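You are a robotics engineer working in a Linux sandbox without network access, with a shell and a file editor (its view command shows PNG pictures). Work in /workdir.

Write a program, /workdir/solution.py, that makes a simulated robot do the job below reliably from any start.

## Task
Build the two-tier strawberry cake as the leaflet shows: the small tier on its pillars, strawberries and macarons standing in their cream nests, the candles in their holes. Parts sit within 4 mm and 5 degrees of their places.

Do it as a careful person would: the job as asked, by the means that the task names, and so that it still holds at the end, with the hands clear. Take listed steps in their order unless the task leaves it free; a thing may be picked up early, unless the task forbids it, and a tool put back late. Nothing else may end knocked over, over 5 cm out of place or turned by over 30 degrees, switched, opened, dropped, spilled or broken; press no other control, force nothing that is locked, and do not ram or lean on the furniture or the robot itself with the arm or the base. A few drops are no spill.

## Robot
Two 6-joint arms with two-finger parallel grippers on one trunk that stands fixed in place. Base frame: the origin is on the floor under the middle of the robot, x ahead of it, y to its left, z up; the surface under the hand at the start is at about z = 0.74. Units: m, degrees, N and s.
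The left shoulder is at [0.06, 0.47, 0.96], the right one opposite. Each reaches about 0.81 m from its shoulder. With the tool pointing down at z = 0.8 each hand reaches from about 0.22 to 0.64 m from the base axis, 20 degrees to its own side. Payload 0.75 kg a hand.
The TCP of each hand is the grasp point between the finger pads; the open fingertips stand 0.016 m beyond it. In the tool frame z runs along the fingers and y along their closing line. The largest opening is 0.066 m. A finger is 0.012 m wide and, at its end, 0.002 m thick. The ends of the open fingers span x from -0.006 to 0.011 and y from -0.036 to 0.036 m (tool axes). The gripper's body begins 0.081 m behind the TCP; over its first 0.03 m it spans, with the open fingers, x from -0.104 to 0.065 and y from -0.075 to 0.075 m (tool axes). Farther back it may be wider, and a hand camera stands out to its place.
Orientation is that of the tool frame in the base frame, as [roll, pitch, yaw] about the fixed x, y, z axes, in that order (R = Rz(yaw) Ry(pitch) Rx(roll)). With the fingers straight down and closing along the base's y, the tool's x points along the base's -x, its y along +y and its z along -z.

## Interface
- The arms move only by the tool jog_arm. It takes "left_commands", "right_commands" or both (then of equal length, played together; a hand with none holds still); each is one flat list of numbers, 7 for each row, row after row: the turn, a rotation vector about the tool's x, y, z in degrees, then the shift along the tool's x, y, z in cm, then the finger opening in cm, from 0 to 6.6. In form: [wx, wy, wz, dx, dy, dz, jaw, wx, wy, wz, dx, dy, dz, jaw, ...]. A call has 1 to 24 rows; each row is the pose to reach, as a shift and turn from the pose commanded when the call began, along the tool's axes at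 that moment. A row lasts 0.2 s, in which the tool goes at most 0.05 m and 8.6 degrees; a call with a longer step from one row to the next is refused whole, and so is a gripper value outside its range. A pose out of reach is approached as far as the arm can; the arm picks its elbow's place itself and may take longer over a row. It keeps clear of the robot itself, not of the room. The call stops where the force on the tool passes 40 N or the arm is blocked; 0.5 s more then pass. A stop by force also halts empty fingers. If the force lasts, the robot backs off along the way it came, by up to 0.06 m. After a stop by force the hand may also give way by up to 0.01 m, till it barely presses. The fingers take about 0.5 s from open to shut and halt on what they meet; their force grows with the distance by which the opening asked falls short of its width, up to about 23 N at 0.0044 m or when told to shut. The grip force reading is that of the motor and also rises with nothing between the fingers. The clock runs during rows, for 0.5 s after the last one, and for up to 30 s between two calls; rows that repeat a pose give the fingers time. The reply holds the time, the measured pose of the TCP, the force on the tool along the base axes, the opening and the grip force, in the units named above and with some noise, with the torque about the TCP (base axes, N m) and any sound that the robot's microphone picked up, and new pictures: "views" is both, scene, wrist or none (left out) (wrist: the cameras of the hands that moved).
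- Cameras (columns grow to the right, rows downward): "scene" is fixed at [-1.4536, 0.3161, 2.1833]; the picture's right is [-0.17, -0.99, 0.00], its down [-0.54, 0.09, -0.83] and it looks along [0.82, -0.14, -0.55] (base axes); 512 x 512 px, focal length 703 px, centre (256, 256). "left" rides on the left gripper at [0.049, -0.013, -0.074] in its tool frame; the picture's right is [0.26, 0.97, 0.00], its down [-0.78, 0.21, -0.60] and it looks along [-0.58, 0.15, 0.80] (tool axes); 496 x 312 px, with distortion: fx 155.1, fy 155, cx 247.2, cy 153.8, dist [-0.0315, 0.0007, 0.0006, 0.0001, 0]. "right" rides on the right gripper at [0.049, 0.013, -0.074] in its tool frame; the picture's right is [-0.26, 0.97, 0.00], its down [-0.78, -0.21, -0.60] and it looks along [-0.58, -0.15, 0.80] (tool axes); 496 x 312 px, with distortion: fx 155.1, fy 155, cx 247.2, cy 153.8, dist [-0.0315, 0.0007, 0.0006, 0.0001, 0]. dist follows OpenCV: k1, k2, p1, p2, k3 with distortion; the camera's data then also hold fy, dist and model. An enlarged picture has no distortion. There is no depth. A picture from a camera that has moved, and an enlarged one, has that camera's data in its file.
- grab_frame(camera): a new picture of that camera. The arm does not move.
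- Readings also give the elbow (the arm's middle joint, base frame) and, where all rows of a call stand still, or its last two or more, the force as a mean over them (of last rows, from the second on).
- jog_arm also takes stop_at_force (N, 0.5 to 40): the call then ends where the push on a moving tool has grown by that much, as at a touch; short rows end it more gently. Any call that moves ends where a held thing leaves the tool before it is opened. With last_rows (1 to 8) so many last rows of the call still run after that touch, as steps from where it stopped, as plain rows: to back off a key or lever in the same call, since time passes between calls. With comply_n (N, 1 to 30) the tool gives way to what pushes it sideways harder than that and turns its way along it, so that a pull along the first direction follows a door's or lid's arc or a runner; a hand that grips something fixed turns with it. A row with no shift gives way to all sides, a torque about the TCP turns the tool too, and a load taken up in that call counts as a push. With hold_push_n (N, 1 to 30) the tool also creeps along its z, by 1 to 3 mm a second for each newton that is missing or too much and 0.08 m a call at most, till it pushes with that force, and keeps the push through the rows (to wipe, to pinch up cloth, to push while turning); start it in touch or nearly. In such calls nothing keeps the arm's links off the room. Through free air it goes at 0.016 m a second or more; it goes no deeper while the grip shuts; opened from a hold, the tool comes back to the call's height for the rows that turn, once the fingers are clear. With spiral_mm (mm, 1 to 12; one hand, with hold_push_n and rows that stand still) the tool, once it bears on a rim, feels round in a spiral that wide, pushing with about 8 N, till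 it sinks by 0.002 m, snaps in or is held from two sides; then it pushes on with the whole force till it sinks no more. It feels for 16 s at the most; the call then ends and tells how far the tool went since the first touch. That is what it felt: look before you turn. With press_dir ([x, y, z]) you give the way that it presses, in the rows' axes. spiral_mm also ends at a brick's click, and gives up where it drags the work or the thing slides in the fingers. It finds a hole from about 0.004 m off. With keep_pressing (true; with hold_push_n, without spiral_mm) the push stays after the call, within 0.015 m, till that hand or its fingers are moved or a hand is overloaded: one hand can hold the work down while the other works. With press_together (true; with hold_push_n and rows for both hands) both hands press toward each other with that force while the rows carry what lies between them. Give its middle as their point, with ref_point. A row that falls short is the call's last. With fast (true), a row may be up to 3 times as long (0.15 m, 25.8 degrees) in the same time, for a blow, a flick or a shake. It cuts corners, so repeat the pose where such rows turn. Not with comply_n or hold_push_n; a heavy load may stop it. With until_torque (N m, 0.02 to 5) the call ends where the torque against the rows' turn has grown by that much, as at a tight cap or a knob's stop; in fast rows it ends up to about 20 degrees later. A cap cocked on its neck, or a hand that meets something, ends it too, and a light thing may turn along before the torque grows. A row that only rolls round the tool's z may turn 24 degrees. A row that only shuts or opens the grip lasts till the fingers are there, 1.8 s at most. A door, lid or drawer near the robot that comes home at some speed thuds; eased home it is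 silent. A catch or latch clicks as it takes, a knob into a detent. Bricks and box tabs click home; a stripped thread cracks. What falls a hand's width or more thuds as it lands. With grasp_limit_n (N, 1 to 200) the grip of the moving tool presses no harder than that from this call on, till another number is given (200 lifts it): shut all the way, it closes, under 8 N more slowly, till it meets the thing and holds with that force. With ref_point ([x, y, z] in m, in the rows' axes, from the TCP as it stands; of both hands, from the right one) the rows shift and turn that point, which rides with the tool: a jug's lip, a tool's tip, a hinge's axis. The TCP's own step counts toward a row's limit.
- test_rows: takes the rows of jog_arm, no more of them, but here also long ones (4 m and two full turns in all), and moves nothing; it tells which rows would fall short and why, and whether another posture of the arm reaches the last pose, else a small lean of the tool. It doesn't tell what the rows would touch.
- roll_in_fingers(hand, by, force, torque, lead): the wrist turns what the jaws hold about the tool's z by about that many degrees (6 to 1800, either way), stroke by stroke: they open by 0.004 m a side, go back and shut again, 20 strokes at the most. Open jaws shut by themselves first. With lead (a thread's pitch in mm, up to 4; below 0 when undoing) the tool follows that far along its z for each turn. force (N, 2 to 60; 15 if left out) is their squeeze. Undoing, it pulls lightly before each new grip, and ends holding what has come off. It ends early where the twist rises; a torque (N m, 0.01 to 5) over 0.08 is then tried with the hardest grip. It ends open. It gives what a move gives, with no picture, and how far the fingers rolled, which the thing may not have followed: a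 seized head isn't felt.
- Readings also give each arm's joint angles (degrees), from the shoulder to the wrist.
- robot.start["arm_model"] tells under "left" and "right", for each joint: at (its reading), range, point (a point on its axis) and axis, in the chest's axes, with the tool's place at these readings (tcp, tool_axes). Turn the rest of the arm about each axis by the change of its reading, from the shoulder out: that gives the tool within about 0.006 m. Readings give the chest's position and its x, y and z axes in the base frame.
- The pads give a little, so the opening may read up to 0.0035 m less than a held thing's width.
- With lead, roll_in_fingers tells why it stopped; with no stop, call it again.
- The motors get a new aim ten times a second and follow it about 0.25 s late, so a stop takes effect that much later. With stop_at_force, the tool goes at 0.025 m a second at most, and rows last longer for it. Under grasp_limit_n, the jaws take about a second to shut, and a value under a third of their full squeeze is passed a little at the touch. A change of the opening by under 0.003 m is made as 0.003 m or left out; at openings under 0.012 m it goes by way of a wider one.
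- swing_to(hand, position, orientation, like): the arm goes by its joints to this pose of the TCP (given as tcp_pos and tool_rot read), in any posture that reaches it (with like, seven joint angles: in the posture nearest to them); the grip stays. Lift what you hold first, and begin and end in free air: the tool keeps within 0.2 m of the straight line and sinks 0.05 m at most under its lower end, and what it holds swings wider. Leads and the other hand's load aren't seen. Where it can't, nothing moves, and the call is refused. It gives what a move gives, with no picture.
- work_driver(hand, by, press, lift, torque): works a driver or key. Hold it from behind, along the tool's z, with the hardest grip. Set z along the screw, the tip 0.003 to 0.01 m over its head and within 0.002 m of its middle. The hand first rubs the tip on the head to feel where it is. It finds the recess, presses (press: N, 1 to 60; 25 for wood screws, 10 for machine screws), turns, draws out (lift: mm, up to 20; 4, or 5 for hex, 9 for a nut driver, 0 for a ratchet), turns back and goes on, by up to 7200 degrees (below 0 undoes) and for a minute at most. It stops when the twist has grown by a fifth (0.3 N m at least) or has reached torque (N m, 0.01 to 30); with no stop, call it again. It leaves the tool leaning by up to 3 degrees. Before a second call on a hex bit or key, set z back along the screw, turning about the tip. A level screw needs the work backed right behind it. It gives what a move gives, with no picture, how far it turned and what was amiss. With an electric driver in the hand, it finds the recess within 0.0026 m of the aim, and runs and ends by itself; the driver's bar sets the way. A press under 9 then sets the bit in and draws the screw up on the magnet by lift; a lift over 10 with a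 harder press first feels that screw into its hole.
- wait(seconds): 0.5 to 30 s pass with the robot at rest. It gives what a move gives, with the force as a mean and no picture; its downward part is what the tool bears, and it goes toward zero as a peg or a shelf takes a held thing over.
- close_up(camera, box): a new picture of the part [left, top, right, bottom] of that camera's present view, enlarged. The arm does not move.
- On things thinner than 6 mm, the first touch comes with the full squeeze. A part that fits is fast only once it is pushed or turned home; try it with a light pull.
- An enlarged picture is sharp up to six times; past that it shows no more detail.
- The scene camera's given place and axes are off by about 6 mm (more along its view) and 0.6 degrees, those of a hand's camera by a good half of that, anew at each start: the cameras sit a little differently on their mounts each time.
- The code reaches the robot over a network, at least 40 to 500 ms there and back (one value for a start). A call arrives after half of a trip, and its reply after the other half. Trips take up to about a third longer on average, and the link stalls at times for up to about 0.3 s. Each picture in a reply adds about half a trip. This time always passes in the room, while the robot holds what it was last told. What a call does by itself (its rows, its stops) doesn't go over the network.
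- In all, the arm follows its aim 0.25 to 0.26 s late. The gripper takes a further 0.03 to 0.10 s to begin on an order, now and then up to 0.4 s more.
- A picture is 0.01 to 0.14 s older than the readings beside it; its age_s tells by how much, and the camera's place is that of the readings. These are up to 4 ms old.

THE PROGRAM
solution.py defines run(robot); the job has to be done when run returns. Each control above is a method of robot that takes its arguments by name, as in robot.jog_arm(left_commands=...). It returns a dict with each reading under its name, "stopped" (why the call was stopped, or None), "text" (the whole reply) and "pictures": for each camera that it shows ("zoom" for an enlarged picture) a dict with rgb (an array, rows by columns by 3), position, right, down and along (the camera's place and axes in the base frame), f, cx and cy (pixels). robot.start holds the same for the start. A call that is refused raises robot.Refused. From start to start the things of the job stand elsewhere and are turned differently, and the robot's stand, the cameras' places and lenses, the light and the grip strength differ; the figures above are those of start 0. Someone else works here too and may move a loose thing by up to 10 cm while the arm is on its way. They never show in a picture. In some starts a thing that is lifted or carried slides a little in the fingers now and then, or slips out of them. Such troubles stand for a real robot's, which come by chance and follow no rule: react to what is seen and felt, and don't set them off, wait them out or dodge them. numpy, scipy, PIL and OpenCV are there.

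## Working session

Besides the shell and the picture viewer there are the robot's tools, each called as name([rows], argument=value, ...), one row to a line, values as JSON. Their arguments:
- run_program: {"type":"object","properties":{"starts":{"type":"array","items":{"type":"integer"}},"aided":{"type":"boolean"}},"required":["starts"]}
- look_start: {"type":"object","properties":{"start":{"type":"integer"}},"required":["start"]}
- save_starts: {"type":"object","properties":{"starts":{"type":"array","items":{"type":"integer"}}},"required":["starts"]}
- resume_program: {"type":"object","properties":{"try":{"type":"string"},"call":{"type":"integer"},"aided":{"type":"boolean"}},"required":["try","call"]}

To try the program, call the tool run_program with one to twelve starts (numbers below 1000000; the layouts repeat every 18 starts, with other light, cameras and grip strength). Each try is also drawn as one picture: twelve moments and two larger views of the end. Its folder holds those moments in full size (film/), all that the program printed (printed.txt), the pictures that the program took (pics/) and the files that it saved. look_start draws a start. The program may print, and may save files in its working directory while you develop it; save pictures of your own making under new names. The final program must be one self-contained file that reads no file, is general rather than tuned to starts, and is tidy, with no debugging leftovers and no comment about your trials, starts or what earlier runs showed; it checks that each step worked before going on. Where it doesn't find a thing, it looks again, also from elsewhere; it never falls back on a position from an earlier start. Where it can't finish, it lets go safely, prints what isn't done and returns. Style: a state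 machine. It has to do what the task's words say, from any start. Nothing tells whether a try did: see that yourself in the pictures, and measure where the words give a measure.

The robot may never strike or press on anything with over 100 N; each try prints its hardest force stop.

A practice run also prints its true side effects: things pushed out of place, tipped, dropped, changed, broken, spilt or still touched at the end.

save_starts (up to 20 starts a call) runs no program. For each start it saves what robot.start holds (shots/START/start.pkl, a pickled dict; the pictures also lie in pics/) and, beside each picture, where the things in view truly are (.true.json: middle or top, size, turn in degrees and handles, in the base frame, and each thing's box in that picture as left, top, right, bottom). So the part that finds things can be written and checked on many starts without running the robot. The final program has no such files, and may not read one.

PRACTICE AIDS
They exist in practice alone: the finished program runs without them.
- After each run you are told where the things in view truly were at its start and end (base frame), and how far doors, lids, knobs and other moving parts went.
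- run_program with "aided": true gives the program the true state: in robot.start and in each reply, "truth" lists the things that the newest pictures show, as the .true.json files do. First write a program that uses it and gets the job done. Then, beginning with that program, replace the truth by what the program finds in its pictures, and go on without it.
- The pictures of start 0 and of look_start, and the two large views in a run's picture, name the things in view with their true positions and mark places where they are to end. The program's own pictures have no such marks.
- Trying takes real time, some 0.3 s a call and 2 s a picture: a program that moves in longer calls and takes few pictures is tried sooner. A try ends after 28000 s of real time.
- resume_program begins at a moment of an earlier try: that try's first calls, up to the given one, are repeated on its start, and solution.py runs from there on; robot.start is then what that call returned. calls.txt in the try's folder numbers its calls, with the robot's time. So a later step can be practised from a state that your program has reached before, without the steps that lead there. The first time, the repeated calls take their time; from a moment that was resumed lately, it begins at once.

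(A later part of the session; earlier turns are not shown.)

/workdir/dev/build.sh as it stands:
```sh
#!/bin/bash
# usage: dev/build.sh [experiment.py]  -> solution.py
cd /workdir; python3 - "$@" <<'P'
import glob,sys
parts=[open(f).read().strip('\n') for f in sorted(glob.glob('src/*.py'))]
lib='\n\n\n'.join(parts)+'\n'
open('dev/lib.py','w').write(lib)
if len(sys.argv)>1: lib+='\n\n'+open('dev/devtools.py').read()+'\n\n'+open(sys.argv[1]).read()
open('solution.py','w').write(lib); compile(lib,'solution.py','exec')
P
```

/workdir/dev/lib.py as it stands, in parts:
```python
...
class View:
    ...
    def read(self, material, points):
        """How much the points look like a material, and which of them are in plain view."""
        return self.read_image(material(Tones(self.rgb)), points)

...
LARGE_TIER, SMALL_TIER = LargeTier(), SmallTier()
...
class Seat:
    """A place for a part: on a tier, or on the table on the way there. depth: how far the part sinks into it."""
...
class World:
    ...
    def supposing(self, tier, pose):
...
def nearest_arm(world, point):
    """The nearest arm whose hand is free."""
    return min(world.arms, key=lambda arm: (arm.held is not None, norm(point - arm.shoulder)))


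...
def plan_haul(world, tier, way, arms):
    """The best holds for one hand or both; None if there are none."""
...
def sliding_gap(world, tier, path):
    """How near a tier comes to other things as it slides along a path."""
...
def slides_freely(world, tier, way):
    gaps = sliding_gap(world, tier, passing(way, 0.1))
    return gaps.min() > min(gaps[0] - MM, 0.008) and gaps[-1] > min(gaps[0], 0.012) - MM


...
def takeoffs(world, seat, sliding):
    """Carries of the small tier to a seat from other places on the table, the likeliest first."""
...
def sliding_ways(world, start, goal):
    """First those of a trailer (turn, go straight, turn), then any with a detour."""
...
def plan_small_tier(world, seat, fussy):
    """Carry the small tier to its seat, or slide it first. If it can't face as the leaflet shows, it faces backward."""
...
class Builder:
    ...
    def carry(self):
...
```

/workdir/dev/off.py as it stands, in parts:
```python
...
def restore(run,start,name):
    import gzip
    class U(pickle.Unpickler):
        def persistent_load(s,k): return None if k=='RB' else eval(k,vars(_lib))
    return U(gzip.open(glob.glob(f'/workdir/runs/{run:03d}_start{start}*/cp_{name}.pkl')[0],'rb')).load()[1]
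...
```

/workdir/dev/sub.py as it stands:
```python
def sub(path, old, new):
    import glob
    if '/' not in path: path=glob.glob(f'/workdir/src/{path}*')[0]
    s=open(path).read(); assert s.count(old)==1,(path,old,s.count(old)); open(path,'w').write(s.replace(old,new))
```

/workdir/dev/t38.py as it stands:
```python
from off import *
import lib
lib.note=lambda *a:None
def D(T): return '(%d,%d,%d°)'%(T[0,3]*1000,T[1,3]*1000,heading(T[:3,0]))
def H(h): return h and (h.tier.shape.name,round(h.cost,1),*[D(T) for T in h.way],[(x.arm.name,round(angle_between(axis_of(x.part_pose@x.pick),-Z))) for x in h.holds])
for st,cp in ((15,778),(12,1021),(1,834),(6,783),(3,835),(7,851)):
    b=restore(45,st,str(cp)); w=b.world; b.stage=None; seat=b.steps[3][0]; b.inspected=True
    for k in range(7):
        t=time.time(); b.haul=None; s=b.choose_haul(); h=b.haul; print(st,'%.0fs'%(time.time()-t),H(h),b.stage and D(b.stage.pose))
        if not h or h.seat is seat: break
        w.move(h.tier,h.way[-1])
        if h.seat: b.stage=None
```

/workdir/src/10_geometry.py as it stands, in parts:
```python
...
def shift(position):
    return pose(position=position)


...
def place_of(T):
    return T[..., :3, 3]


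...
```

```bash
cd /workdir; cat src/70_planning.py src/80_handling.py
```

```text
# ---------------------------------------------------------------------------
# Choosing the arm, the grip and the way for a part
# ---------------------------------------------------------------------------

PAD = 0.003 * X         # the middle of the fingers' ends, in the tool frame
SPARE = 0.013           # how much wider than a part the fingers open beside it
STAND_OFF = 0.05
HOVER = 0.014
REGRIP = 4              # what it costs to set a part down on its way


class Grips:
    """Ways to hold a shape: poses of the tool in its frame, with the widths held and what speaks against each."""

    def __init__(self, shape, *kinds):
        self.turns = shape.turns
        self.tool, self.width, self.cost = (np.concatenate(column) for column in zip(*kinds))

    def plain(self, limit):
        """The tool poses, widths and costs of the grips that cost less than a limit, from all sides."""
        keep, turns = self.cost < limit, self.turns[::2]
        return ((turns[:, None] @ self.tool[keep]).reshape(-1, 4, 4), np.tile(self.width[keep], len(turns)),
                np.tile(self.cost[keep], len(turns)))


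def side_grips(shape, heights, tilts, depths, cost=0):
    """The fingers close across the part's axis. The first height and the first depth are the best."""
    height, tilt, roll, depth = combinations(np.array(heights) * MM, tilts, (0, 180), np.array(depths) * MM)
    tool = shift(np.outer(height, Z)) @ turn(1, 180 - tilt) @ turn(2, roll) @ shift(-np.outer(depth, Z) - PAD)
    cost += np.abs(height / MM - heights[0]) / 15 + np.abs(depth / MM - depths[0]) / 6 + ((tilt - 35) / 50) ** 2
    return tool, 2 * shape.radius_at(height), cost


def face_grips(depths):
    side, depth = combinations((90, -90), np.array(depths) * MM)
    return turn(0, side) @ shift(-np.outer(depth, Z) - PAD), np.full(len(side), 0.02), np.abs(depth / MM - depths[0]) / 6


def handle_grips():
    """The fingers close on the edges of a handle; the hand leans outward, best with its camera over the tier."""
    side, lean, roll = combinations((0, 180), np.arange(0, 68, 7.5), (0, 180))
    tool = turn(2, side) @ shift([0.08125, 0, -0.035]) @ turn(1, 180 + lean) @ turn(2, roll) @ shift(-0.002 * Z - PAD)
    return tool, np.full(len(side), 0.028), roll / 120 + np.abs(lean - 45) / 60


GRIPS = {shape: Grips(shape, *kinds) for shape, *kinds in [
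    (SMALL_TIER, handle_grips()),
    (PILLAR, side_grips(PILLAR, (88, 96), np.arange(15, 125, 7.5), (6, 12))),
    (STRAWBERRY, side_grips(STRAWBERRY, (16, 19), np.arange(0, 125, 7.5), (10, 12))),
    (MACARON, face_grips((9, 11, 13)), side_grips(MACARON, (0,), np.arange(20, 161, 10), (11,), cost=4)),
    (CANDLE, side_grips(CANDLE, (38, 50), np.arange(15, 125, 7.5), (7, 13)))]}


def way_back(tool):
    """The direction in which the open hand comes and goes: between backward and upward, along the fingers' faces."""
    back, across = Z - axis_of(tool), tool[..., :3, 1]
    return unit(back - across * np.sum(back * across, -1, keepdims=True))


def awkwardness(q):
    return (np.maximum(40 - q[..., 2], 0) / 7 + np.maximum(28 - q[..., 4], 0) / 9
            + (q[..., 3] / 100) ** 2 + (q[..., 5] / 160) ** 4)


def stance_costs(world, arm, part, tools, widths, rise, ignore=()):
    """What speaks against each tool pose at a part: the open hand must come and go, the shut one rise and sink."""
    back, beside = way_back(tools), widths + SPARE
    moves = [(0 * back, beside), (0.016 * back, beside), (0.033 * back, beside),
             (STAND_OFF * back, beside + SPARE), (rise / 2 * Z + 0 * back, widths), (rise * Z + 0 * back, widths)]
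    q = np.array([arm.solve(shift(step) @ tools) for step, _ in moves])
    good = np.flatnonzero(np.all(arm.within_limits(q) & (np.abs(q - q[0]).max(-1) < 45), 0))
    gaps, loose_gaps = np.full((2, len(tools)), -1.0)
    gaps[good] = loose_gaps[good] = FAR
    for k, (_, openings) in enumerate(moves):
        spheres = body_spheres(arm, q[k, good], openings[good])
        gaps[good] = np.minimum(gaps[good], world.clearance(spheres, ignore=(part, *ignore)))
        if k < 4:
            gaps[good] = np.minimum(gaps[good], (part.distance(spheres[..., :3]) - spheres[..., 3]).min(-1) + MM)
        loose_gaps[good] = np.minimum(loose_gaps[good], world.clutter_clearance(spheres))
        good = good[(gaps[good] > MM) & (loose_gaps[good] > 0)]
    costs = np.full(len(tools), np.inf)
    costs[good] = (awkwardness(q[:, good]).max(0) + np.maximum(6 - gaps[good] / MM, 0) ** 2 / 4
                   + np.maximum(2 - loose_gaps[good] / 0.01, 0) ** 2)
    return costs


def best_stances(world, arm, part, rise, ignore=()):
    """For each grip: the least cost around the part's axis, and that tool pose in the part's frame."""
    grips, turns = GRIPS[part.shape], part.shape.turns
    local = turns[:, None] @ grips.tool
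    costs = stance_costs(world, arm, part, (part.pose @ local).reshape(-1, 4, 4), np.tile(grips.width, len(turns)),
                         rise, ignore).reshape(len(turns), -1)
    return costs.min(0), local[costs.argmin(0), np.arange(len(grips.tool))]


def rise_from(part):
    """How far a part must rise to come free."""
    return HOVER + (part.seat.depth if part.seat else 0.018 if part.at_home and part.shape.rack else 0.007)


class Move:
    """One arm takes a part to a seat."""

    def __init__(self, cost, arm, part, seat, part_pose, pick, place, width):
        self.cost, self.arm, self.part, self.seat = cost, arm, part, seat
        self.part_pose, self.pick, self.place, self.width = part_pose, pick, place, width
        self.goal = None                        # the tool's pose as it lets go
        tool = part_pose @ pick
        self.postures = arm.solve(shift(np.outer([STAND_OFF, 0], way_back(tool))) @ tool)       # before and at the part


def table_stages(world, part):
    """Free spots on the table, near a part and before the robot, with each way in which the part can rest there."""
    points = lattice((0.26, -0.44, TABLE + 0.004), (0.62, 0.44, TABLE + 0.004), 0.02).reshape(-1, 3)
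    gaps = [thing.distance(points) for thing in world.things if thing is not part]
    room = np.minimum(np.min(gaps + [world.clutter_clearance(as_spheres(points[:, None]))], 0), 0.09)
    wishes = part.middle[:2], (0.33, 0), (0.4, 0.25), (0.4, -0.25)
    spots = dict.fromkeys(np.argmax(room - 0.25 * norm(points[:, :2] - wish)) for wish in wishes)
    return [Seat(part.shape, None, shift([*points[k, :2], TABLE]) @ rest, 0) for k in spots for rest in part.shape.rests
            if room[k] > part.shape.size]


class Planner:
    """Plans moves in the world as it is now. It shuns the stances that have failed before."""

    def __init__(self, world):
        self.world, self.known = world, {}

    def stances(self, arm, part, T, rise):
        key = arm, T.tobytes(), rise, norm(part.middle - place_of(T)) < 0.2 and part
            costs, local = best_stances(self.world, arm, Thing(part.shape, T), rise, ignore=(part,))
            self.known[key] = costs + 3 * self.world.bad_luck(T @ local), local

    def direct(self, part, seat, source=None):
        """The best move of a part to a seat, from where it is or from another seat; None if there is none."""
        shape, starts, best = part.shape, [source.pose if source else part.pose], None
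        if shape.flips:
            starts.append(starts[0] @ shift(2 * shape.middle) @ turn(0, 180))
        for arm, start in product(self.world.arms, starts):
            place_costs, places = self.stances(arm, part, seat.pose, seat.depth + HOVER)
            if np.isfinite(place_costs).any():
                pick_costs, picks = self.stances(arm, part, start, source.depth + HOVER if source else rise_from(part))
                costs = GRIPS[shape].cost + pick_costs + place_costs
                k = np.argmin(costs)
                if costs[k] < cost_of(best):
                    best = Move(costs[k], arm, part, seat, start, picks[k], places[k], GRIPS[shape].width[k])
        return best

    def staged(self, part, seat, stages):
        """The first move of the best way to a seat that leads over one or two stages, with the cost of the whole way."""
        last = {stage: cost_of(self.direct(part, seat, stage)) for stage in stages}
        good = sorted((stage for stage in stages if last[stage] < np.inf), key=last.get)[:8]
        moves = [move for move in (self.direct(part, stage) for stage in stages if stage is not part.seat) if move]
        for move in moves:
            detours = [cost_of(self.direct(part, stage, move.seat)) + REGRIP + last[stage] for stage in good]
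            move.cost += REGRIP + min([last[move.seat], *detours])
        return min((move for move in moves if move.cost < np.inf), key=cost_of, default=None)


def cost_of(plan):
    return plan.cost if plan else np.inf


def plan_filling(planner, seat, loose, handed_on, other_seats):
    """The next move toward filling a seat. Parts on the cake or in the way of the tiers are used up first."""
    cake = planner.world.cake

    def best(moves):
        return min(filter(None, moves), default=None, key=lambda move: (
            move.cost - 20 * max(0.35 - norm(move.part.middle[:2] - [0.35, cake.middle[1] - 0.05]), 0)
            - 8 * (cake.distance(move.part.middle) < 0.05)))

    moves = [planner.direct(part, seat) for part in loose + handed_on]
    for move in filter(None, moves[len(loose):]):
        move.cost += REGRIP
    move = best(moves)
    for stages in (lambda part: other_seats, lambda part: other_seats + table_stages(planner.world, part)):
        if cost_of(move) > 2 * REGRIP and not (move and move.part in handed_on):
            move = best([move, *(planner.staged(part, seat, stages(part)) for part in loose)])
    return move
# ---------------------------------------------------------------------------
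# Taking a part, and setting it into its seat under the eyes of both hands
# ---------------------------------------------------------------------------

SQUEEZE = {STRAWBERRY: 4, MACARON: 4, CANDLE: 6, PILLAR: 9, SMALL_TIER: 5}     # N
SLACK = 0.004           # how far the tool may trail when it sets out, with nothing in its way
EMPTY = 0.003           # shut fingers with less than this between them hold nothing


def come_near(world, move):
    """Bring the open hand before a part, and measure the part once more from there."""
    arm, part, fits = move.arm, move.part, []
    world.travel(arm, move.postures[0], min(move.width + 2 * SPARE, OPEN))
    while len(fits) < 2 and not any(fit.support > 0.7 for fit in fits):
        view = world.masked(world.look(arm, part.middle, part.shape.size + 0.012), part, part.seat and part.seat.tier)
        fits.append(Fit(part.shape, move.part_pose, [view], (2, 2, 1, 0.7, 0.7, 1.5), reach=5, floor=floor_of(part)))
        note('near', fits[-1], move.part_pose)
    fit = max(fits, key=lambda fit: fit.support)
    if fit.support < 0.45 or fit.moved > 0.008:
        raise Astray(part)
    move.part_pose = fit.pose


def floor_of(part):
    """The height below which a part is hidden in its seat or rack."""
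    if part.seat:
        return part.seat.entry[2] + MM
    return TABLE + part.shape.rack.top if part.at_home and part.shape.rack else 0


def close_on(move):
    arm, part, goal = move.arm, move.part, move.part_pose @ move.pick
    back = way_back(goal)
    before = shift(0.028 * back) @ goal
    arm.jaw = move.width + SPARE
    for within in (1.0, 0.7, 0.6):
        arm.glide(before)
        arm.settle(before, -back, PAD, within * MM)
        arm.advance(-back * (arm.miss(goal, PAD) @ -back))
        miss = arm.miss(goal, PAD) @ goal[:3, :3]
        note('take', miss / MM)
        if np.all(np.abs(miss) < np.array([3, 2, 3.5]) * MM):
            break
    arm.set_jaw(0, SQUEEZE[part.shape])
    note('width', arm.width, move.width)
    if not -0.006 < arm.width - move.width < 0.004 or arm.width < EMPTY:
        raise Astray(part)


def withdraw(arm, tool):
    arm.load = 0.0
    arm.set_jaw(min(arm.width + SPARE + 0.002, OPEN))
    retreat(arm, tool)


def retreat(arm, tool):
    """Take the open fingers away from about that pose."""
    backward = np.array([way_back(tool), -axis_of(tool), Z])
    goals = shift(np.vstack([STAND_OFF * backward, STAND_OFF / 2 * backward]) + max(-arm.miss(tool)[2], 0) / 2 * Z) @ tool
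    for goal in goals[arm.within_limits(arm.solve(goals), slack=2)][:1]:
        arm.glide(goal)


def grip_of(move):
    """The pose of a part in the hand that has just shut on it."""
    grip = invert(move.arm.tool) @ move.part_pose
    return shift(-Y * place_of(grip @ move.pick)) @ grip


def lift(move):
    arm, part = move.arm, move.part
    rise, arm.held, arm.grip = rise_from(part), part, grip_of(move)
    unseat(part)
    part.at_home = False
    arm.glide(shift((rise + 0.004) * Z) @ arm.tool, speed=0.03)
    check_hold(move)


def holds_yet(move):
    return move.arm.width > max(move.width - 0.009, EMPTY)


def check_hold(move):
    if not holds_yet(move):
        raise Trouble(f'the {move.part.shape.name} has slipped in the {move.arm.name} hand')


def measure_grip(world, arm, tool, views, tier):
    """Fit the held part, which may have slid or swung in the plane of the fingers' faces."""
    part = arm.held
    part.pose = tool @ arm.grip
    views = [world.masked(view, part, tier) for view in views]
    turning = (0.1, 0.1, 0.1) if part.shape is STRAWBERRY else (2, 3, 1.2)      # a strawberry rights itself

    def fit_from(slide):
        frame = tool @ nudge(slide)
        return Fit(part.shape, frame @ arm.grip, views, (3, 0.8, 3, *turning), reach=4, slop=(0.3, 0.1), frame=frame)

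    fit = fit_from(np.zeros(6))
    if fit.support < 0.65:
        x, z, swing = combinations((-6, 0, 6), (-6, 0, 6), (-24, -12, 0, 12, 24))
        other = max((fit_from(slide) for slide in np.column_stack([x, 0 * x, z, 0 * x, swing, 0 * x])),
                    key=lambda fit: fit.support)
        fit = other if other.support > fit.support + 0.1 else fit
    note('grip', fit, part.pose, tool)
    if fit.support < 0.45 or fit.matched[-1] < 10:
        raise Trouble(f'the {part.shape.name} cannot be made out in the {arm.name} hand')
    part.pose, arm.grip = fit.pose, invert(tool) @ fit.pose


def placing(world, arm, seat, near, insist=0.5):
    """The tool pose that puts the part, as it is held now, into a seat, and its cost; best like the pose near."""
    angle, drop = combinations(np.arange(0, 360, 1.5), (0, 2, 4))
    tools = shift(np.outer(drop, MM * Z)) @ seat.pose @ turn(2, angle) @ invert(arm.grip)
    costs = insist * norm(as_nudge(invert(near) @ tools)[:, 3:]) + drop + stance_costs(
        world, arm, Thing(seat.shape, seat.pose), tools, np.full(len(tools), arm.width), seat.depth + HOVER, (arm.held,))
    return tools[np.argmin(costs)], costs.min()


def aim_at_seat(world, move, near):
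    goal, cost = placing(world, move.arm, move.seat, near)
    if cost == np.inf:
        raise Trouble(f'the {move.part.shape.name} cannot be set down there as it is held')
    return goal


def divert(world, move):
    """Send a held part to the place on the table, or the free seat like its own, where it is easiest to set down."""
    arm, options = move.arm, []
    nests = [seat for seat in world.seats if seat.shape is move.part.shape and seat.tier is move.seat.tier
             and not seat.part and seat is not move.seat]
    for stage in table_stages(world, move.part) + nests:
        options.append((*placing(world, arm, stage, arm.tool, insist=0.02), stage))
    tool, cost, stage = min(options, key=lambda option: option[1], default=(None, np.inf, None))
    if cost == np.inf:
        raise Trouble(f'there is no place to set the {move.part.shape.name} down')
    move.seat, move.place, move.width = stage, invert(stage.pose) @ tool, arm.width


def bring_over(world, move):
    """Take the held part over its seat; returns the arm's postures there."""
    arm, seat = move.arm, move.seat
    move.goal = aim_at_seat(world, move, seat.pose @ move.place)
    steps = np.array([(seat.depth + HOVER) * Z, 0 * Z, STAND_OFF * way_back(move.goal)])
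    postures = arm.solve(shift(steps) @ move.goal)
    above = arm.solve(shift(steps[0] + 0.015 * Z) @ move.goal)
    world.make_way(arm, postures)
    world.travel(arm, above if arm.within_limits(above) else postures[0])
    check_hold(move)
    arm.held.pose = arm.tool @ arm.grip
    return postures


def post_observer(world, arm, seat, postures):
    """Put the other hand's camera where it sees the seat from the side, across the view of the working hand."""
    other, points = world.other(arm), seat.entry + np.outer([0.008, 0.012 + 0.5 * seat.shape.top], Z)
    own = unit(place_of(arm.forward(postures[0]) @ arm.mount) - points[0])
    hand = body_spheres(arm, postures[:1], arm.width)[0]
    before = unit(place_of(other.tool @ other.mount) - points[0])

    def cost(q, side):
        return (np.abs(side @ own) + np.abs(side[:, 2] - 0.45) + norm(q - other.q) / 500 + awkwardness(q) / 10
                + seat.setbacks * 0.3 * (angle_between(side, before) < 20))

    def allowed(q, sight):
        free = (norm(sight[:, :14, None] - hand[:, :3]) - hand[:, 3]).min((1, 2)) > 0.004
        return free & world.apart(other, q, postures)

    world.post(other, points, (0.16, 0.3), cost, lowest=12, ignore=(arm.held, seat.tier), allowed=allowed)


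def line_up(world, move):
    """Bring the part's foot over the seat, measuring anew after each move."""
    arm, seat, part = move.arm, move.seat, move.part
    for attempt in range(7):
        part.pose = arm.tool @ arm.grip
        views = [anchored_view(world, camera, seat, part) for camera in (arm, world.other(arm))]
        tool = views[0].camera @ invert(arm.mount)
        measure_grip(world, arm, tool, views, seat.tier)
        error = arm.tool @ invert(tool)
        move.goal = error @ aim_at_seat(world, move, invert(error) @ move.goal)
        foot = apply(invert(move.goal) @ error, [seat.entry - seat.depth * Z])[0]
        miss = arm.miss(move.goal, foot)
        lean = angle_between(axis_of(part.pose), axis_of(seat.pose))
        note('line', miss / MM, lean)
        if norm(miss[:2]) < (0.8 + 0.15 * attempt) * MM and lean < 1.5 + 0.3 * attempt and arm.is_primed(-Z):
            return
        hover = shift((seat.depth + 0.008) * Z) @ move.goal
        if norm(miss[:2]) > 0.003 or abs(miss[2] + seat.depth + 0.008) > 0.004:
            arm.glide(hover)
        arm.settle(hover, point=foot, within=0.6 * MM)
        check_hold(move)
    raise Trouble(f'the {part.shape.name} could not be lined up with its seat')


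def lower(move):
    """Sink the part, in short steps while it enters, so that it never presses hard on a rim."""
    arm, seat = move.arm, move.seat
    short = arm.advance((seat.depth + MM + arm.miss(move.goal)[2]) * Z) - SLACK
    note('rim', (short + SLACK) / MM, arm.miss(move.goal) / MM)
    for _ in range(12):
        left = -arm.miss(move.goal)[2]
        inside = seat.depth - left
        if left < 0.0012 or short > 0.004 and inside > 0.003:
            return
        if short > 0.004:
            raise Trouble(f'the {seat.shape.name} does not go into its seat')
        step = min(left + 0.0007, max(-inside, 0) + (0.016 if inside > 0.008 else 0.005))
        short = max(short, 0) + arm.advance(-step * Z)
        note('lower', step / MM, short / MM, arm.miss(move.goal) / MM)


def set_on_table(move):
    move.arm.glide(shift(0.012 * Z) @ move.goal)
    move.arm.glide(shift(0.001 * Z) @ move.goal, speed=0.02)


def let_go(move):
    arm, part, seat = move.arm, move.part, move.seat
    part.pose, arm.held = seat.pose, None
    part.measured = bool(seat.tier)
    if seat.tier:
        part.seat, seat.part = seat, part
    withdraw(arm, move.goal)


def raise_clear(world, arm):
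    """Lift what a hand holds out of whatever it is in."""
    if world.clearance(body_spheres(arm, arm.q), ignore=(arm.held,)) < 0.006:
        arm.glide(shift(0.025 * Z) @ arm.tool, speed=0.03)


def back_off(world, arm):
    """Take an empty hand away from whatever it is at."""
    if arm.jaw == 0 or world.clearance(body_spheres(arm, arm.q)) < 0.012:
        withdraw(arm, arm.tool)


def put_down(world, arm):
    """Lower what a hand still holds onto a free spot of the table, however it is held, and let go."""
    if arm.held:
        spots = [place_of(stage.pose) for stage in table_stages(world, arm.held)]
        foot = apply(arm.tool @ arm.grip, arm.held.shape.skin)[:, 2].min()
        tools = shift(np.reshape(spots, (-1, 3)) - [*place_of(arm.tool)[:2], foot - 0.005]) @ arm.tool
        q = arm.solve(shift(0.04 * Z) @ tools)
        for posture, tool in zip(q[arm.within_limits(q)][:1], tools[arm.within_limits(q)]):
            world.travel(arm, posture)
            arm.glide(tool)
        arm.held = None
```

```bash
cd /workdir; cat src/55_world.py; cat dev/off.py
```

```text
# ---------------------------------------------------------------------------
# What is known of the table, and how to move and look without touching it
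# ---------------------------------------------------------------------------

GRID_CELL = 0.01
GRID = np.stack(np.meshgrid(np.arange(0.1, 0.95, GRID_CELL), np.arange(-0.75, 0.755, GRID_CELL),
                            TABLE + np.arange(0, 0.3, GRID_CELL), indexing='ij'), -1)
TALLEST = 0.16          # space that has not been seen counts as filled to this height
FAR = 0.05              # greater clearances are all alike
SEATED = {PILLAR: (3.2, 4), STRAWBERRY: (3.0, 9), MACARON: (3.0, 6), SMALL_TIER: (3.8, 3), CANDLE: (3.0, 5)}   # mm, degrees


class Thing:
    def __init__(self, shape, pose, at_home=False):
        self.shape, self.pose, self.at_home = shape, pose, at_home
        self.seat = None
        self.measured = False                   # its pose is sure enough for a grip

    def rides_on(self, tier):
        return bool(self.seat and self.seat.tier) and (self.seat.tier is tier or self.seat.tier.rides_on(tier))

    @property
    def middle(self):
        return apply(self.pose, [self.shape.middle])[0]

    def distance(self, points):
        return self.shape.distance((points - place_of(self.pose)) @ self.pose[:3, :3])


class Seat:
    """A place for a part: on a tier, or on the table on the way there. depth: how far the part sinks into it."""

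    def __init__(self, shape, tier, local, depth):
        self.shape, self.tier, self.local, self.depth = shape, tier, local, depth
        self.part = None                        # the part that sits in it as it should
        self.setbacks = 0

    @property
    def pose(self):
        return self.tier.pose @ self.local if self.tier else self.local

    @property
    def entry(self):
        """Where the part's lowest point enters."""
        skin = apply(self.pose, self.shape.skin)
        return np.append(skin.mean(0)[:2], skin[:, 2].min() + self.depth)

    def fits(self, T):
        """Whether a part at that pose sits as it should."""
        off, lean = SEATED[self.shape]
        miss = (apply(T, [self.shape.middle]) - apply(self.pose, [self.shape.middle]))[0]
        return norm(miss) < off * MM and 90 - abs(90 - angle_between(axis_of(T), axis_of(self.pose))) < lean


def unseat(part):
    if part.seat and part.seat.part is part:
        part.seat.part = None
    part.seat = None


def body_spheres(arm, q, opening=None):
    """Spheres [..., n, 4] that fill the forearm, the hand and what it holds; with an opening, the empty hand."""
    frames, own = arm.links(q), np.vstack([FINGERS, HAND])
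    if opening is None:
        opening = max(arm.width, arm.jaw) if arm.held else arm.jaw
        if arm.held:
            own = np.vstack([own, as_spheres(apply(arm.grip, arm.held.shape.skin), MM)])
    spread = np.outer(np.sign(own[:, 1]) * (np.arange(len(own)) < len(FINGERS)), Y)
    hand = apply(frames[-1], own[:, :3] + np.multiply.outer(opening, spread) / 2)
    centres = np.concatenate([apply(frames[2], np.outer(np.linspace(0, 0.26, 7), Z)), hand], -2)
    radii = np.broadcast_to(np.append(np.full(7, 0.04), own[:, 3]), centres.shape[:-1])
    return np.concatenate([centres, radii[..., None]], -1)


class World:
    def __init__(self, robot):
        self.arms = Arm(robot, 'left'), Arm(robot, 'right')
        self.things = [Thing(block, np.eye(4)) for block in ROBOT_BODY]
        self.cake = self.small_tier = None
        self.cake_origin = None                 # where the large tier stood before the robot moved it
        self.racks, self.boards, self.seats = [], [], []
        self.phantoms = []                      # places where a closer look did not find the part that was thought to be there
        self.failures = []                      # tool poses at which something went wrong
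        self.random = np.random.default_rng(0)
        self.set_clutter(GRID[..., 2] < TABLE + TALLEST)

    def other(self, arm):
        return self.arms[arm is self.arms[0]]

    def ground(self, point):
        """The height of the table or of the board under a point."""
        return TABLE + BOARD_HEIGHT * any(board.distance(np.append(point[:2], TABLE + 0.004)) < 0 for board in self.boards)

    def parts(self, shape):
        return [thing for thing in self.things if thing.shape is shape]

    def missing(self, shape):
        return shape.count - len(self.parts(shape))

    def bad_luck(self, tools):
        """How often something went wrong at about each of these tool poses."""
        gaps = [as_nudge(invert(tool) @ tools) for tool in self.failures]
        return sum((norm(gap[:, :3]) < 25) & (norm(gap[:, 3:]) < 20) for gap in gaps)

    def forget(self, part):
        self.things.remove(part)
        unseat(part)

    def stack(self, tier):
        return [tier] + [thing for thing in self.things if thing.rides_on(tier)]

    def move(self, tier, pose):
        """Note a tier's new pose; what stands on it has moved along."""
        change = pose @ invert(tier.pose)
        for thing in self.stack(tier)[1:]:
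            thing.pose = change @ thing.pose
        tier.pose = pose

    @contextmanager
    def supposing(self, tier, pose):
        before = {thing: thing.pose for thing in self.stack(tier)}
        self.move(tier, pose)
        try:
            yield
        finally:
            for thing in before:
                thing.pose = before[thing]

    def look(self, arm, target, radius):
        """A picture of a place, with the other hand masked."""
        view, other = arm.look_at(target, radius), self.other(arm)
        body = HAND[:, None, :3] + HAND[:, None, 3:] * np.vstack([np.eye(3), -np.eye(3)])
        for points in (*finger_points(other.width), body.reshape(-1, 3)):
            view.hide(apply(other.tool, points))
        return view

    def masked(self, view, subject, on=None):
        """A copy of a view with the things masked that may hide a subject or be taken for it, but for the tier it is on."""
        view, eye = copy.copy(view), place_of(view.camera)
        depth = norm(subject.middle - eye) + (0 if isinstance(subject.shape, Part) else subject.shape.radius)
        for thing in self.things:
            movable = isinstance(thing.shape, Part) or thing is self.small_tier
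            hides = norm(thing.middle - eye) < depth or thing.shape is subject.shape
            if movable and hides and thing is not subject and thing is not on:
                floor = place_of(thing.seat.tier.pose)[2] if thing.seat else 0
                view.hide(np.maximum(apply(thing.pose, thing.shape.skin), [-np.inf, -np.inf, floor]))
        return view

    def set_clutter(self, filled):
        self.clutter = (ndimage.distance_transform_edt(~filled) - ndimage.distance_transform_edt(filled)) * GRID_CELL

    def clutter_clearance(self, spheres):
        cells = np.moveaxis(spheres[..., :3] - GRID[0, 0, 0], -1, 0) / GRID_CELL
        return (ndimage.map_coordinates(self.clutter, cells, order=1, mode='nearest') - spheres[..., 3]).min(-1)

    def clearance(self, spheres, ignore=()):
        """From the table and the known things."""
        points, radii = spheres[..., :3], spheres[..., 3]
        gaps = np.minimum(points[..., 2] - TABLE - radii, FAR)
        for thing in self.things:
            if thing not in ignore and all(arm.held is not thing for arm in self.arms):
                near = norm(points - thing.middle) - radii < thing.shape.size + FAR
                gaps[near] = np.minimum(gaps[near], thing.distance(points[near]) - radii[near])
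        return gaps.min(-1)

    def room(self, arm, q, opening=None):
        """An arm's clearances [4, ...]: from known things, clutter, the other arm, and what may have been moved."""
        spheres, other = body_spheres(arm, q, opening), self.other(arm)
        return np.array([self.clearance(spheres), self.clutter_clearance(spheres),
                         spheres_apart(spheres, body_spheres(other, other.q)) - 0.03,
                         (spheres[..., 2] - spheres[..., 3]).min(-1) - TABLE - 0.045])

    def apart(self, arm, q, postures):
        """Which of an arm's postures q leave room for the other arm in all of its postures."""
        spheres = body_spheres(self.other(arm), np.array(postures)).reshape(-1, 4)
        return spheres_apart(body_spheres(arm, q), spheres) > 0.055

    def make_way(self, arm, postures):
        other = self.other(arm)
        if not self.apart(other, other.q, postures):
            self.travel(other, PARK)

    def travel(self, arm, goal, jaw=None):
        """Go to joint angles through free air. The fingers close before they set out, and open once they are there."""
        arm.jaw = min(arm.jaw, jaw or OPEN)
        if not arm.aim_known:
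            arm.renew_aim()
        if np.abs(goal - arm.q).max() > 1.5:
            for q in self.route(arm, arm.q, goal)[1:]:
                arm.swing(q)
        if jaw and abs(jaw - arm.width) > 0.003:
            arm.set_jaw(jaw)

    def route(self, arm, start, goal):
        """Straight in joint space, or by way of higher postures where something is in between."""
        def raised(q, by):
            return np.clip(q + by * np.array([0, -1, 0.3, 0, 0.7, 0]), JOINT_LOW + 3, JOINT_HIGH - 3)

        routes = [[start, goal]]
        for by in (10, 22, 40):
            routes += [[start, raised((start + goal) / 2, by), goal], [start, raised(start, by), raised(goal, by), goal]]
        routes += [[start, raised(start, 25), PARK, raised(goal, 25), goal], [start, PARK, goal]]
        routes += [[start, raised((start + goal) / 2 + self.random.normal(0, 25, 6), 20), goal] for _ in range(20)]
        ends = self.room(arm, np.array([start, goal]))
        best = (-np.inf, None)
        for route in routes:
            way = np.vstack([np.linspace(a, b, int(np.abs(b - a).max() / 2.5) + 3) for a, b in zip(route, route[1:])])
            run = np.append(0, np.cumsum(norm(np.diff(place_of(arm.forward(way)), axis=0))))
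            wanted = np.minimum(np.minimum(ends[:, :1] + 0.15 * run, ends[:, 1:] + 0.15 * (run[-1] - run)), 0.028)
            room = self.room(arm, way)
            touches = np.any(room[:2].min(1) < np.minimum(ends[:2].min(1) - 0.002, 0.008))
            spare = ((room - wanted).min(1) * [1, 1, 1, 0.4]).min() - touches
            best = max(best, (spare, route), key=lambda option: option[0])
            if spare > -0.003:
                break
        if best[0] < -0.02:
            raise Trouble(f'no free way for the {arm.name} arm')
        return best[1]

    def post(self, arm, points, distances, cost, lowest=20, ignore=(), allowed=None):
        """Take the camera to where it sees some points past its open fingers, at the least cost(q, direction)."""
        def spread(low, high):
            return self.random.uniform(low, high, 9000)

        points = np.atleast_2d(points)
        target = points.mean(0)
        towards = turn(2, spread(0, 360)) @ turn(1, np.degrees(np.arccos(spread(np.sin(np.radians(lowest)), 1))))
        cameras = (shift(target) @ towards @ shift(np.outer(spread(*distances), Z)) @ turn(0, 180)
                   @ turn(2, spread(0, 360)) @ turn(1, spread(-28, 28)) @ turn(0, -spread(17, 31)))
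        q = arm.solve(cameras @ invert(arm.mount))
        window = View({'rgb': np.zeros((300, 450, 3)), 'f': 150, 'cx': 225, 'cy': 150}, arm, OPEN)
        in_view = window.shows(apply(window.camera @ invert(cameras), points)).all(1)
        q, eyes = (a[arm.within_limits(q, slack=-4) & in_view] for a in (q, place_of(cameras)))
        order = np.argsort(cost(q, unit(eyes - target)))
        for batch in np.array_split(order, len(order) // 40 + 1):
            rays = unit(eyes[batch, None] - points)[:, :, None] * np.linspace(0.02, 0.15, 14)[:, None]
            sight = (points[:, None] + rays).reshape(len(batch), -1, 3)
            good = ((self.room(arm, q[batch], OPEN).min(0) > 0.02)
                    & (self.clearance(as_spheres(sight), ignore) > 0.004))
            if allowed:
                good &= allowed(q[batch], sight)
            if good.any():
                return self.travel(arm, q[batch[np.argmax(good)]], OPEN)
        raise Trouble(f'the {arm.name} camera has no place to look from')


def spheres_apart(these, those):
    these, those = these[..., these.reshape(-1, *these.shape[-2:])[0, :, 3] > 0.009, :], those[those[:, 3] > 0.009]
    return (norm(these[..., None, :3] - those[:, :3]) - these[..., None, 3] - those[:, 3]).min((-1, -2))
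import pickle,sys,glob,time,os
sys.path.insert(0,'/workdir/dev'); from lib import *; from mont import mont
np.set_printoptions(precision=2,suppress=True,linewidth=200)
def stream(run,start=''):
    f=open(glob.glob(f'/workdir/runs/{run:03d}_start{start}*/log.pkl')[0],'rb')
    while True:
        try: yield pickle.load(f)
        except Exception: return
def unpack(d):
    v=View.__new__(View); v.__dict__=dict(d); v.rgb=np.float32(cv2.imdecode(d['rgb'],1))/150; v.clear=cv2.imdecode(d['clear'],0); return v
def draw(v,shape=None,T=None,im=None,col=(0,255,0),z=2):
    if im is None:
        im=np.clip(v.rgb*200,0,255).astype(np.uint8)[...,::-1].copy(); c,_=cv2.findContours(v.clear,cv2.RETR_LIST,cv2.CHAIN_APPROX_NONE); cv2.drawContours(im,c,-1,(0,200,255),1); im=cv2.resize(im,None,fx=z,fy=z,interpolation=cv2.INTER_CUBIC)
    if shape is not None:
        cam=invert(T)@v.camera; p,n,k=shape.outline(place_of(cam))
        for u in v.project(p,cam)[0]:
            if np.abs(u).max()<2000: cv2.circle(im,tuple(np.round((u*z-.5)*16).astype(int)),14,col,-1,cv2.LINE_AA,4)
    return im
def truth(r,name): return [t for t in r['truth'] if name in t['name']]
def show(ims,cols,size=None):
    mont(ims,cols,'/workdir/dev/m.png',size)
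if os.path.exists('/workdir/dev/m.png'): os.remove('/workdir/dev/m.png')
def rect(v,O,u,w,us,ws,ppm=6,grid=10):
    U,W=np.meshgrid(np.arange(us[0],us[1],1/ppm),np.arange(ws[1],ws[0],-1/ppm))
    px,_=v.project(O+U[...,None]*MM*u+W[...,None]*MM*w); im=np.clip(v.sample(v.rgb,px)*200,0,255).astype(np.uint8)[...,::-1].copy(); ov=im.copy()
    for a in range(-300,301,grid):
        x=int(round((a-us[0])*ppm)); y=int(round((ws[1]-a)*ppm))
        cv2.line(ov,(x,0),(x,9999),(0,255,255),1); cv2.line(ov,(0,y),(9999,y),(0,255,255),1)
        cv2.putText(im,str(a),(x+1,10),0,.35,(0,0,0),1); cv2.putText(im,str(a),(1,y-1),0,.35,(0,0,0),1)
    return cv2.addWeighted(im,.78,ov,.22,0)
def side(v,O,us,ws,ppm=6,grid=10):
    u=unit(np.cross(O-place_of(v.camera),Z)); return rect(v,O,u,Z,us,ws,ppm,grid)
SHAPES={s.name:s for s in (LARGE_TIER,SMALL_TIER,*PARTS)}
def fits(run,start,what='',lo=0,hi=1e9):
    return [(e[2],e[1],SHAPES[e[3]],e[4],[unpack(d) for d in e[6]],e[5]) for e in stream(run,start) if e[0]=='fit' and any(e[2].startswith(x) for x in what.split(',')) and lo<=e[1]<=hi]
def viewsets(run,start,lo=0,hi=1e9):
    return [(e[1],[unpack(d) for d in e[2]]) for e in stream(run,start) if e[0]=='views' and lo<=e[1]<=hi]
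def calls(run,start,lo=0,hi=1e9):
    return [e[1:] for e in stream(run,start) if e[0]=='call' and lo<=e[1]<=hi]
def crop(v,sh,T,label='',size=330):
    im=draw(v,sh,T); u=v.project(apply(T,sh.skin))[0]*2; c=(u.min(0)+u.max(0))/2; h=min(np.ptp(u,axis=0).max()*.62+12,max(im.shape[:2])/2)
    c=np.clip(c,0,im.shape[1::-1]); k=size/(2*h); im=cv2.warpAffine(im,np.array([[k,0,size/2-k*c[0]],[0,k,size/2-k*c[1]]]),(size,size),flags=cv2.INTER_AREA if k<1 else cv2.INTER_LINEAR)
    cv2.putText(im,label,(3,14),0,.5,(255,255,0),1); return im
import lib as _lib, types
def restore(run,start,name):
    import gzip
    class U(pickle.Unpickler):
        def persistent_load(s,k): return None if k=='RB' else eval(k,vars(_lib))
    return U(gzip.open(glob.glob(f'/workdir/runs/{run:03d}_start{start}*/cp_{name}.pkl')[0],'rb')).load()[1]
def cmap(w,k=4):
    H=(w.clutter<0).sum(2); im=cv2.resize(cv2.applyColorMap(np.clip(H*15,0,255).astype(np.uint8),cv2.COLORMAP_JET)[::-1,::-1],None,fx=k,fy=k,interpolation=cv2.INTER_NEAREST)
    for th in w.things[3:]: cv2.circle(im,(int((.755-th.middle[1])*k*100),int((.945-th.middle[0])*k*100)),int(getattr(th.shape,'radius',.003)*k*100),(255,255,255),1)
    return im
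```

```bash
cd /workdir/dev; ./build.sh; cat > t40.py <<'E'
exec(open('t38.py').read().split('for st,cp')[0])
b=restore(45,15,'778'); w=b.world; seat=b.steps[3][0]; cake=w.cake; tier=w.small_tier
print('tier',D(tier.pose),'seat',D(seat.pose),'cake',D(cake.pose),w.cake_origin)
stages = [Seat(SMALL_TIER, None, carry.way[0], 0) for carry in islice(takeoffs(w, seat, sliding=False), 8)]
print([(D(s.pose),round(float(sliding_gap(w,tier,s.pose)),3)) for s in stages])
stages.sort(key=lambda stage: -sliding_gap(w, tier, stage.pose))
for dist in (.11,.14):
  offset=dist*X
  goal=shift(w.cake_origin+offset-place_of(cake.pose))@cake.pose
  with w.supposing(cake,shift(-0.15*offset)@goal):
    for s in stages[:3]:
        tk=list(islice(takeoffs(w,s,True),5))
        print(D(cake.pose),D(s.pose),[(D(c.way[0]),round(c.cost,1)) for c in tk])
        for c in tk[:3]:
            ways=[way for way in sliding_ways(w,tier.pose,c.way[0]) if slides_freely(w,tier,way)]
            print('   free ways',len(ways),[bool(plan_haul(w,tier,way,[nearest_arm(w,tier.middle)])) for way in ways[:10]])
    tk=list(islice(takeoffs(w,seat,True),5)); print('to seat',[(D(c.way[0]),round(c.cost,1)) for c in tk])
    for c in tk[:3]:
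            ways=[way for way in sliding_ways(w,tier.pose,c.way[0]) if slides_freely(w,tier,way)]
            print('   free ways',len(ways),[bool(plan_haul(w,tier,way,[nearest_arm(w,tier.middle)])) for way in ways[:10]])
E
timeout 500 python3 t40.py
```

```text
tier (398,-420,-165°) seat (383,-96,-81°) cake (383,-96,8°) [ 0.38 -0.1   0.81]
[('(295,160,-96°)', 0.033), ('(295,180,-96°)', 0.025), ('(310,140,-96°)', 0.024), ('(295,140,-96°)', 0.038), ('(310,120,-111°)', 0.024), ('(310,200,-96°)', 0.024), ('(310,220,-96°)', 0.024), ('(310,180,-96°)', 0.024)]
(476,-96,8°) (295,140,-96°) [('(310,-239,-81°)', np.float64(9.6))]
   free ways 53 [False, True, False, True, True, True, True, True, True, True]
(476,-96,8°) (295,160,-96°) [('(310,-239,-81°)', np.float64(8.7))]
   free ways 47 [False, True, False, True, True, True, True, True, True, True]
(476,-96,8°) (295,180,-96°) [('(310,-239,-81°)', np.float64(8.8))]
   free ways 49 [False, True, False, True, True, True, True, True, True, True]
to seat [('(310,-239,-81°)', np.float64(5.1))]
   free ways 47 [False, True, False, True, True, True, True, True, True, True]
(502,-96,8°) (295,140,-96°) [('(310,-219,-81°)', np.float64(9.2)), ('(295,-199,-96°)', np.float64(6.8)), ('(310,-199,-96°)', np.float64(6.1)), ('(295,-219,-96°)', np.float64(6.8)), ('(295,-179,-96°)', np.float64(6.8))]
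   free ways 55 [False, True, False, True, True, True, True, True, True, True]
   free ways 49 [False, True, False, True, True, True, True, False, True, True]
   free ways 44 [False, True, True, True, True, True, True, True, True, True]
(502,-96,8°) (295,160,-96°) [('(310,-219,-81°)', np.float64(8.6)), ('(295,-199,-96°)', np.float64(6.3)), ('(295,-179,-96°)', np.float64(6.3)), ('(310,-199,-96°)', np.float64(5.4)), ('(295,-219,-96°)', np.float64(6.3))]
   free ways 56 [False, True, False, True, True, True, True, True, True, True]
   free ways 54 [False, True, False, True, True, True, True, True, True, True]
   free ways 46 [False, True, False, True, True, True, False, True, True, True]
(502,-96,8°) (295,180,-96°) [('(310,-219,-81°)', np.float64(8.6)), ('(295,-199,-96°)', np.float64(6.7)), ('(310,-199,-96°)', np.float64(5.6)), ('(310,-199,-81°)', np.float64(7.5)), ('(295,-219,-96°)', np.float64(6.6))]
   free ways 54 [False, True, False, True, True, True, True, True, True, True]
   free ways 54 [False, True, False, True, True, True, True, True, True, True]
   free ways 46 [False, True, True, True, True, True, True, True, True, True]
to seat [('(310,-219,-81°)', np.float64(4.4)), ('(295,-199,-96°)', np.float64(3.4)), ('(325,-219,-81°)', np.float64(2.7)), ('(310,-199,-81°)', np.float64(4.1)), ('(310,-239,-81°)', np.float64(5.1))]
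   free ways 54 [False, True, False, True, True, True, True, True, True, True]
   free ways 52 [False, True, False, True, True, True, True, True, True, True]
   free ways 49 [False, True, True, True, True, True, True, True, True, True]
```

```bash
cd /workdir/dev; python3 - <<'E'
from sub import sub
sub('85',"if haul and plan_small_tier(world, target, np.inf):","if haul and plan_small_tier(world, target, fussy=99):")
E
./build.sh; sed -i 's/for st,cp in .*/for st,cp in ((15,778),):/' t38.py; timeout 560 python3 t38.py
```

```text
15 131s ('large tier', np.float64(0.4), '(383,-96,8°)', '(493,-96,8°)', [('left', 38), ('right', 30)]) (295,140,-96°)
15 6s ('small tier', np.float64(6.8), '(398,-420,-165°)', '(359,-397,-76°)', '(322,-240,-76°)', '(325,-239,-81°)', [('right', 15)]) (295,140,-96°)
15 5s ('small tier', np.float64(6.3), '(325,-239,-81°)', '(325,-239,-81°)', '(295,140,-96°)', '(295,140,-96°)', [('left', 38), ('right', 7)]) (295,140,-96°)
15 1s ('large tier', np.float64(0.6), '(493,-96,8°)', '(423,-96,8°)', [('left', 45), ('right', 23)]) None
15 0s ('small tier', np.float64(5.5), '(295,140,-96°)', '(295,140,-96°)', '(423,-96,-81°)', '(423,-96,-81°)', [('left', 45), ('right', 7)]) None
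```

```bash
cd /workdir/dev; cat devtools.py; cat p.sh; ls /workdir/runs | tail -12; ls /workdir/runs/045_start6 | head -40 | tr '\n' ' '; nproc; free -g
```

```text
import pickle, time, traceback, io, os, glob
np.set_printoptions(precision=1,suppress=True,linewidth=200)
LOG=open('dbg.txt','w'); PK=open('log.pkl','wb'); RB=None; RESUME=None; STOP=None; SAVED={}
def dbg(*a): print(*a,file=LOG,flush=True)
def keep(*x): pickle.dump(x,PK); PK.flush()
def pack(v):
    if id(v.rgb) not in SAVED: SAVED.clear(); SAVED[id(v.rgb)]=(v.rgb,cv2.imencode('.jpg',np.uint8(np.clip(v.rgb*150,0,255)),[cv2.IMWRITE_JPEG_QUALITY,98,cv2.IMWRITE_JPEG_SAMPLING_FACTOR,cv2.IMWRITE_JPEG_SAMPLING_FACTOR_444])[1])
    return dict(rgb=SAVED[id(v.rgb)][1],clear=cv2.imencode('.png',v.clear)[1],f=v.f,centre=v.centre,camera=v.camera)
def mm(p): return '(%d,%d,%d)'%tuple(np.round(np.asarray(p)*1000))
def D(T): return '(%d,%d,%d°)'%(T[0,3]*1000,T[1,3]*1000,heading(T[:3,0]))
def true_error(w,part):
    T=truth(RB.truth,'small' if part.shape is SMALL_TIER else part.shape.name); tier=part.seat.tier
    c=truth(RB.truth,'large' if tier is w.cake else 'small')
    if T and c:
        base=np.array(c[0]['centre'])+(.035 if tier is w.cake else .027)*Z
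        want=base+apply(part.seat.pose,[part.shape.middle])[0]-place_of(tier.pose)
        t=min(T,key=lambda t:norm(t['centre']-want)); dbg('   TRUE',(t['centre']-want)*1000,t.get('tilt'),(t['yaw']-c[0]['yaw']+45)%90-45 if part.shape is SMALL_TIER else '')
def note(what,*a):
    n=RB.calls if RB else 0
    if what=='STATE':
        b,name=a; w=b.world; m=b.move; h=b.haul; t=RB.last.get('time_s')
        if name=='choose':
            checkpoint(b,str(n))
            if STOP and STOP(b): raise SystemExit
            if m and m.part.seat and m.part in w.things: true_error(w,m.part)
        elif name=='reach': dbg(f'MOVE [{n}] t{t:.0f}',m.part.shape.name,m.arm.name,'c%.1f'%m.cost,mm(m.part.middle),'->',mm(m.seat.entry),'tilt %d/%d'%(angle_between(axis_of(m.part_pose@m.pick),-Z),angle_between(axis_of(m.seat.pose@m.place),-Z)),'' if m.seat.tier else 'STAGE')
        elif name=='take_tier': dbg(f'HAUL [{n}] t{t:.0f}',h.tier.shape.name,'c%.1f'%h.cost,*[D(T) for T in h.way],'seat' if h.seat else '',[(x.arm.name,round(angle_between(axis_of(x.part_pose@x.pick),-Z))) for x in h.holds])
        elif name not in('grasp','carry','insert','release','check','slide_tier','carry_tier','leave_tier'): dbg(f'>{name} [{n}] t{t:.0f}')
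        if name=='finish':
            for p in w.things:
                if p.seat and RB.truth: true_error(w,p)
    elif what=='views': keep('views',n,[pack(v) for v in a[0]])
    elif what=='found':
        p=a[0]; T=truth(RB.truth0+list(RB.truth),p.shape.name); dbg(f' [{n}] found',p.shape.name,mm(p.middle),'home' if p.at_home else 'tilt %d'%angle_between(axis_of(p.pose),Z),'err %d'%(min(norm(t['centre']-p.middle) for t in T)*1000) if T else '')
    elif what=='TROUBLE': dbg(f'TROUBLE [{n}]',*a,[f'{f.name}' for f in traceback.extract_tb(a[1].__traceback__)][1:])
    elif a and isinstance(a[0],Fit):
        f=a[0]; fr=a[2] if len(a)>2 else shift(apply(a[1],[f.shape.middle])[0]); d=as_nudge(invert(fr)@f.pose@invert(a[1])@fr)
        dbg(f' [{n}]',what,'sup %.2f'%f.support,f.shown.astype(int),f.matched.astype(int),d.round(1))
        keep('fit',n,what,f.shape.name,f.pose,a[1],[pack(v) for v in f.views])
    else: dbg(f' [{n}]',what,*[np.round(x,4) if isinstance(x,float) else x for x in a if not(isinstance(x,np.ndarray) and x.ndim>1)])
_fi=Fit.__init__
def _init(s,shape,guess,views,*a,**k): _fi(s,shape,guess,views,*a,**k); s.shape=shape; s.views=views
Fit.__init__=_init
class Rec:
    def __init__(s,robot):
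        s.r=robot; s.T={}; s.start=robot.start; s.Refused=robot.Refused; s.last=robot.start; s.calls=0; s.truth=[]; s.truth0=list(robot.start.get('truth',[]))
    def __getattr__(s,n):
        def f(**k):
            t=time.time(); s.calls+=1; r=getattr(s.r,n)(**k); s.T[n]=s.T.get(n,0)+np.array([1,time.time()-t])
            keep('call',s.calls,n,k,{x:y for x,y in r.items() if x!='pictures'})
            if 'time_s' in r: s.last=r
            if r.get('truth'): s.truth=r['truth']
            if r.get('stopped') or any(x in r['text'].lower() for x in ('thud','click','crack','heard','sound')): dbg('   !!',s.calls,n,r.get('stopped'),[l for l in r['text'].split('\n') if any(x in l.lower() for x in ('thud','click','crack','heard','sound'))])
            return r
        return f
def _ids():
    G=globals(); ids={id(v):k for k,v in G.items() if isinstance(v,(Solid,Block,Rec)) or (isinstance(v,type) and v.__module__==Arm.__module__)}
    ids.update({id(p.rack):k+'.rack' for k,p in G.items() if isinstance(p,Part) and p.rack}); return ids
def checkpoint(obj,name):
    ids=_ids(); import gzip
    class P(pickle.Pickler):
        def persistent_id(s,o): return ids.get(id(o))
    tr,obj.trouble=obj.trouble,None
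    with gzip.open(f'cp_{name}.pkl','wb',1) as f: P(f).dump((RB.calls,obj))
    obj.trouble=tr
def restore(path):
    import gzip
    class U(pickle.Unpickler):
        def persistent_load(s,k): return eval(k,globals())
    RB.calls,obj=U((gzip.open if open(path,'rb').read(2)==b'\x1f\x8b' else open)(path,'rb')).load(); return obj
def truth(r,name): return [t for t in r if name in t['name']]
def run(robot):
    global RB
    RB=rb=Rec(robot); t0=time.time()
    try:
        if robot.start['time_s']>5:
            b=RESUME(rb) if callable(RESUME) else next(restore(p) for p,t in RESUME if abs(t-robot.start['time_s'])<.6)
            cal=Builder.calibrate; Builder.calibrate=lambda s:setattr(Builder,'calibrate',cal) or s.choose
        else: b=Builder(rb)
        b.run()
    except SystemExit: pass
    except Exception: dbg(traceback.format_exc()); print(traceback.format_exc()[-200:])
    dbg('real',round(time.time()-t0),'cpu',round(time.process_time()),'sim',rb.last.get('time_s'),rb.T); LOG.close()
#!/bin/bash
# usage: p.sh START [from-call] [all]
f=$(ls -d /workdir/runs/*_start$1 | tail -1)/dbg.txt
python3 - "$f" "${2:-0}" "${3:-}" "${4:-99999}" <<'Q'
import sys,re
lo=int(sys.argv[2]); hi=int(sys.argv[4]); mode=sys.argv[3]; n=0; out=[]
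for l in open(sys.argv[1]):
    m=re.search(r'\[(\d+)\]',l[:40])
    if m and not l.startswith('   '): n=int(m[1])
    if not lo<=n<=hi: continue
    l=l.rstrip()[:150]
    if mode!='all' and l.startswith(' ['):
        s=re.search(r'sup ([\d.]+)',l)
        if not(s and float(s[1])<.55 or re.search(r'seat again|tier down|found.*err [1-9]\d|found.*tilt|cal ',l) or mode and re.search(mode,l)): continue
    if l.startswith('   TRUE') and out and out[-1].startswith(('MOVE','   TRUE')): out[-1]+=' |'+l[7:]; continue
    out.append(l)
print('\n'.join(out))
Q
040_start0
041_start0
042_start0
043_start0
044_start0
045_start1
045_start12
045_start15
045_start3
045_start6
045_start7
046_start6
calls.txt cp_106.pkl cp_146.pkl cp_190.pkl cp_236.pkl cp_271.pkl cp_281.pkl cp_350.pkl cp_363.pkl cp_403.pkl cp_417.pkl cp_480.pkl cp_489.pkl cp_531.pkl cp_591.pkl cp_625.pkl cp_659.pkl cp_697.pkl cp_730.pkl cp_766.pkl cp_783.pkl cp_795.pkl cp_802.pkl cp_827.pkl cp_844.pkl cp_854.pkl cp_864.pkl cp_875.pkl cp_885.pkl cp_895.pkl dbg.txt film film.png log.pkl pics printed.txt solution.py 2
               total        used        free      shared  buff/cache   available
Mem:               3           0           3           0           0           3
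Swap:              0           0           0
```

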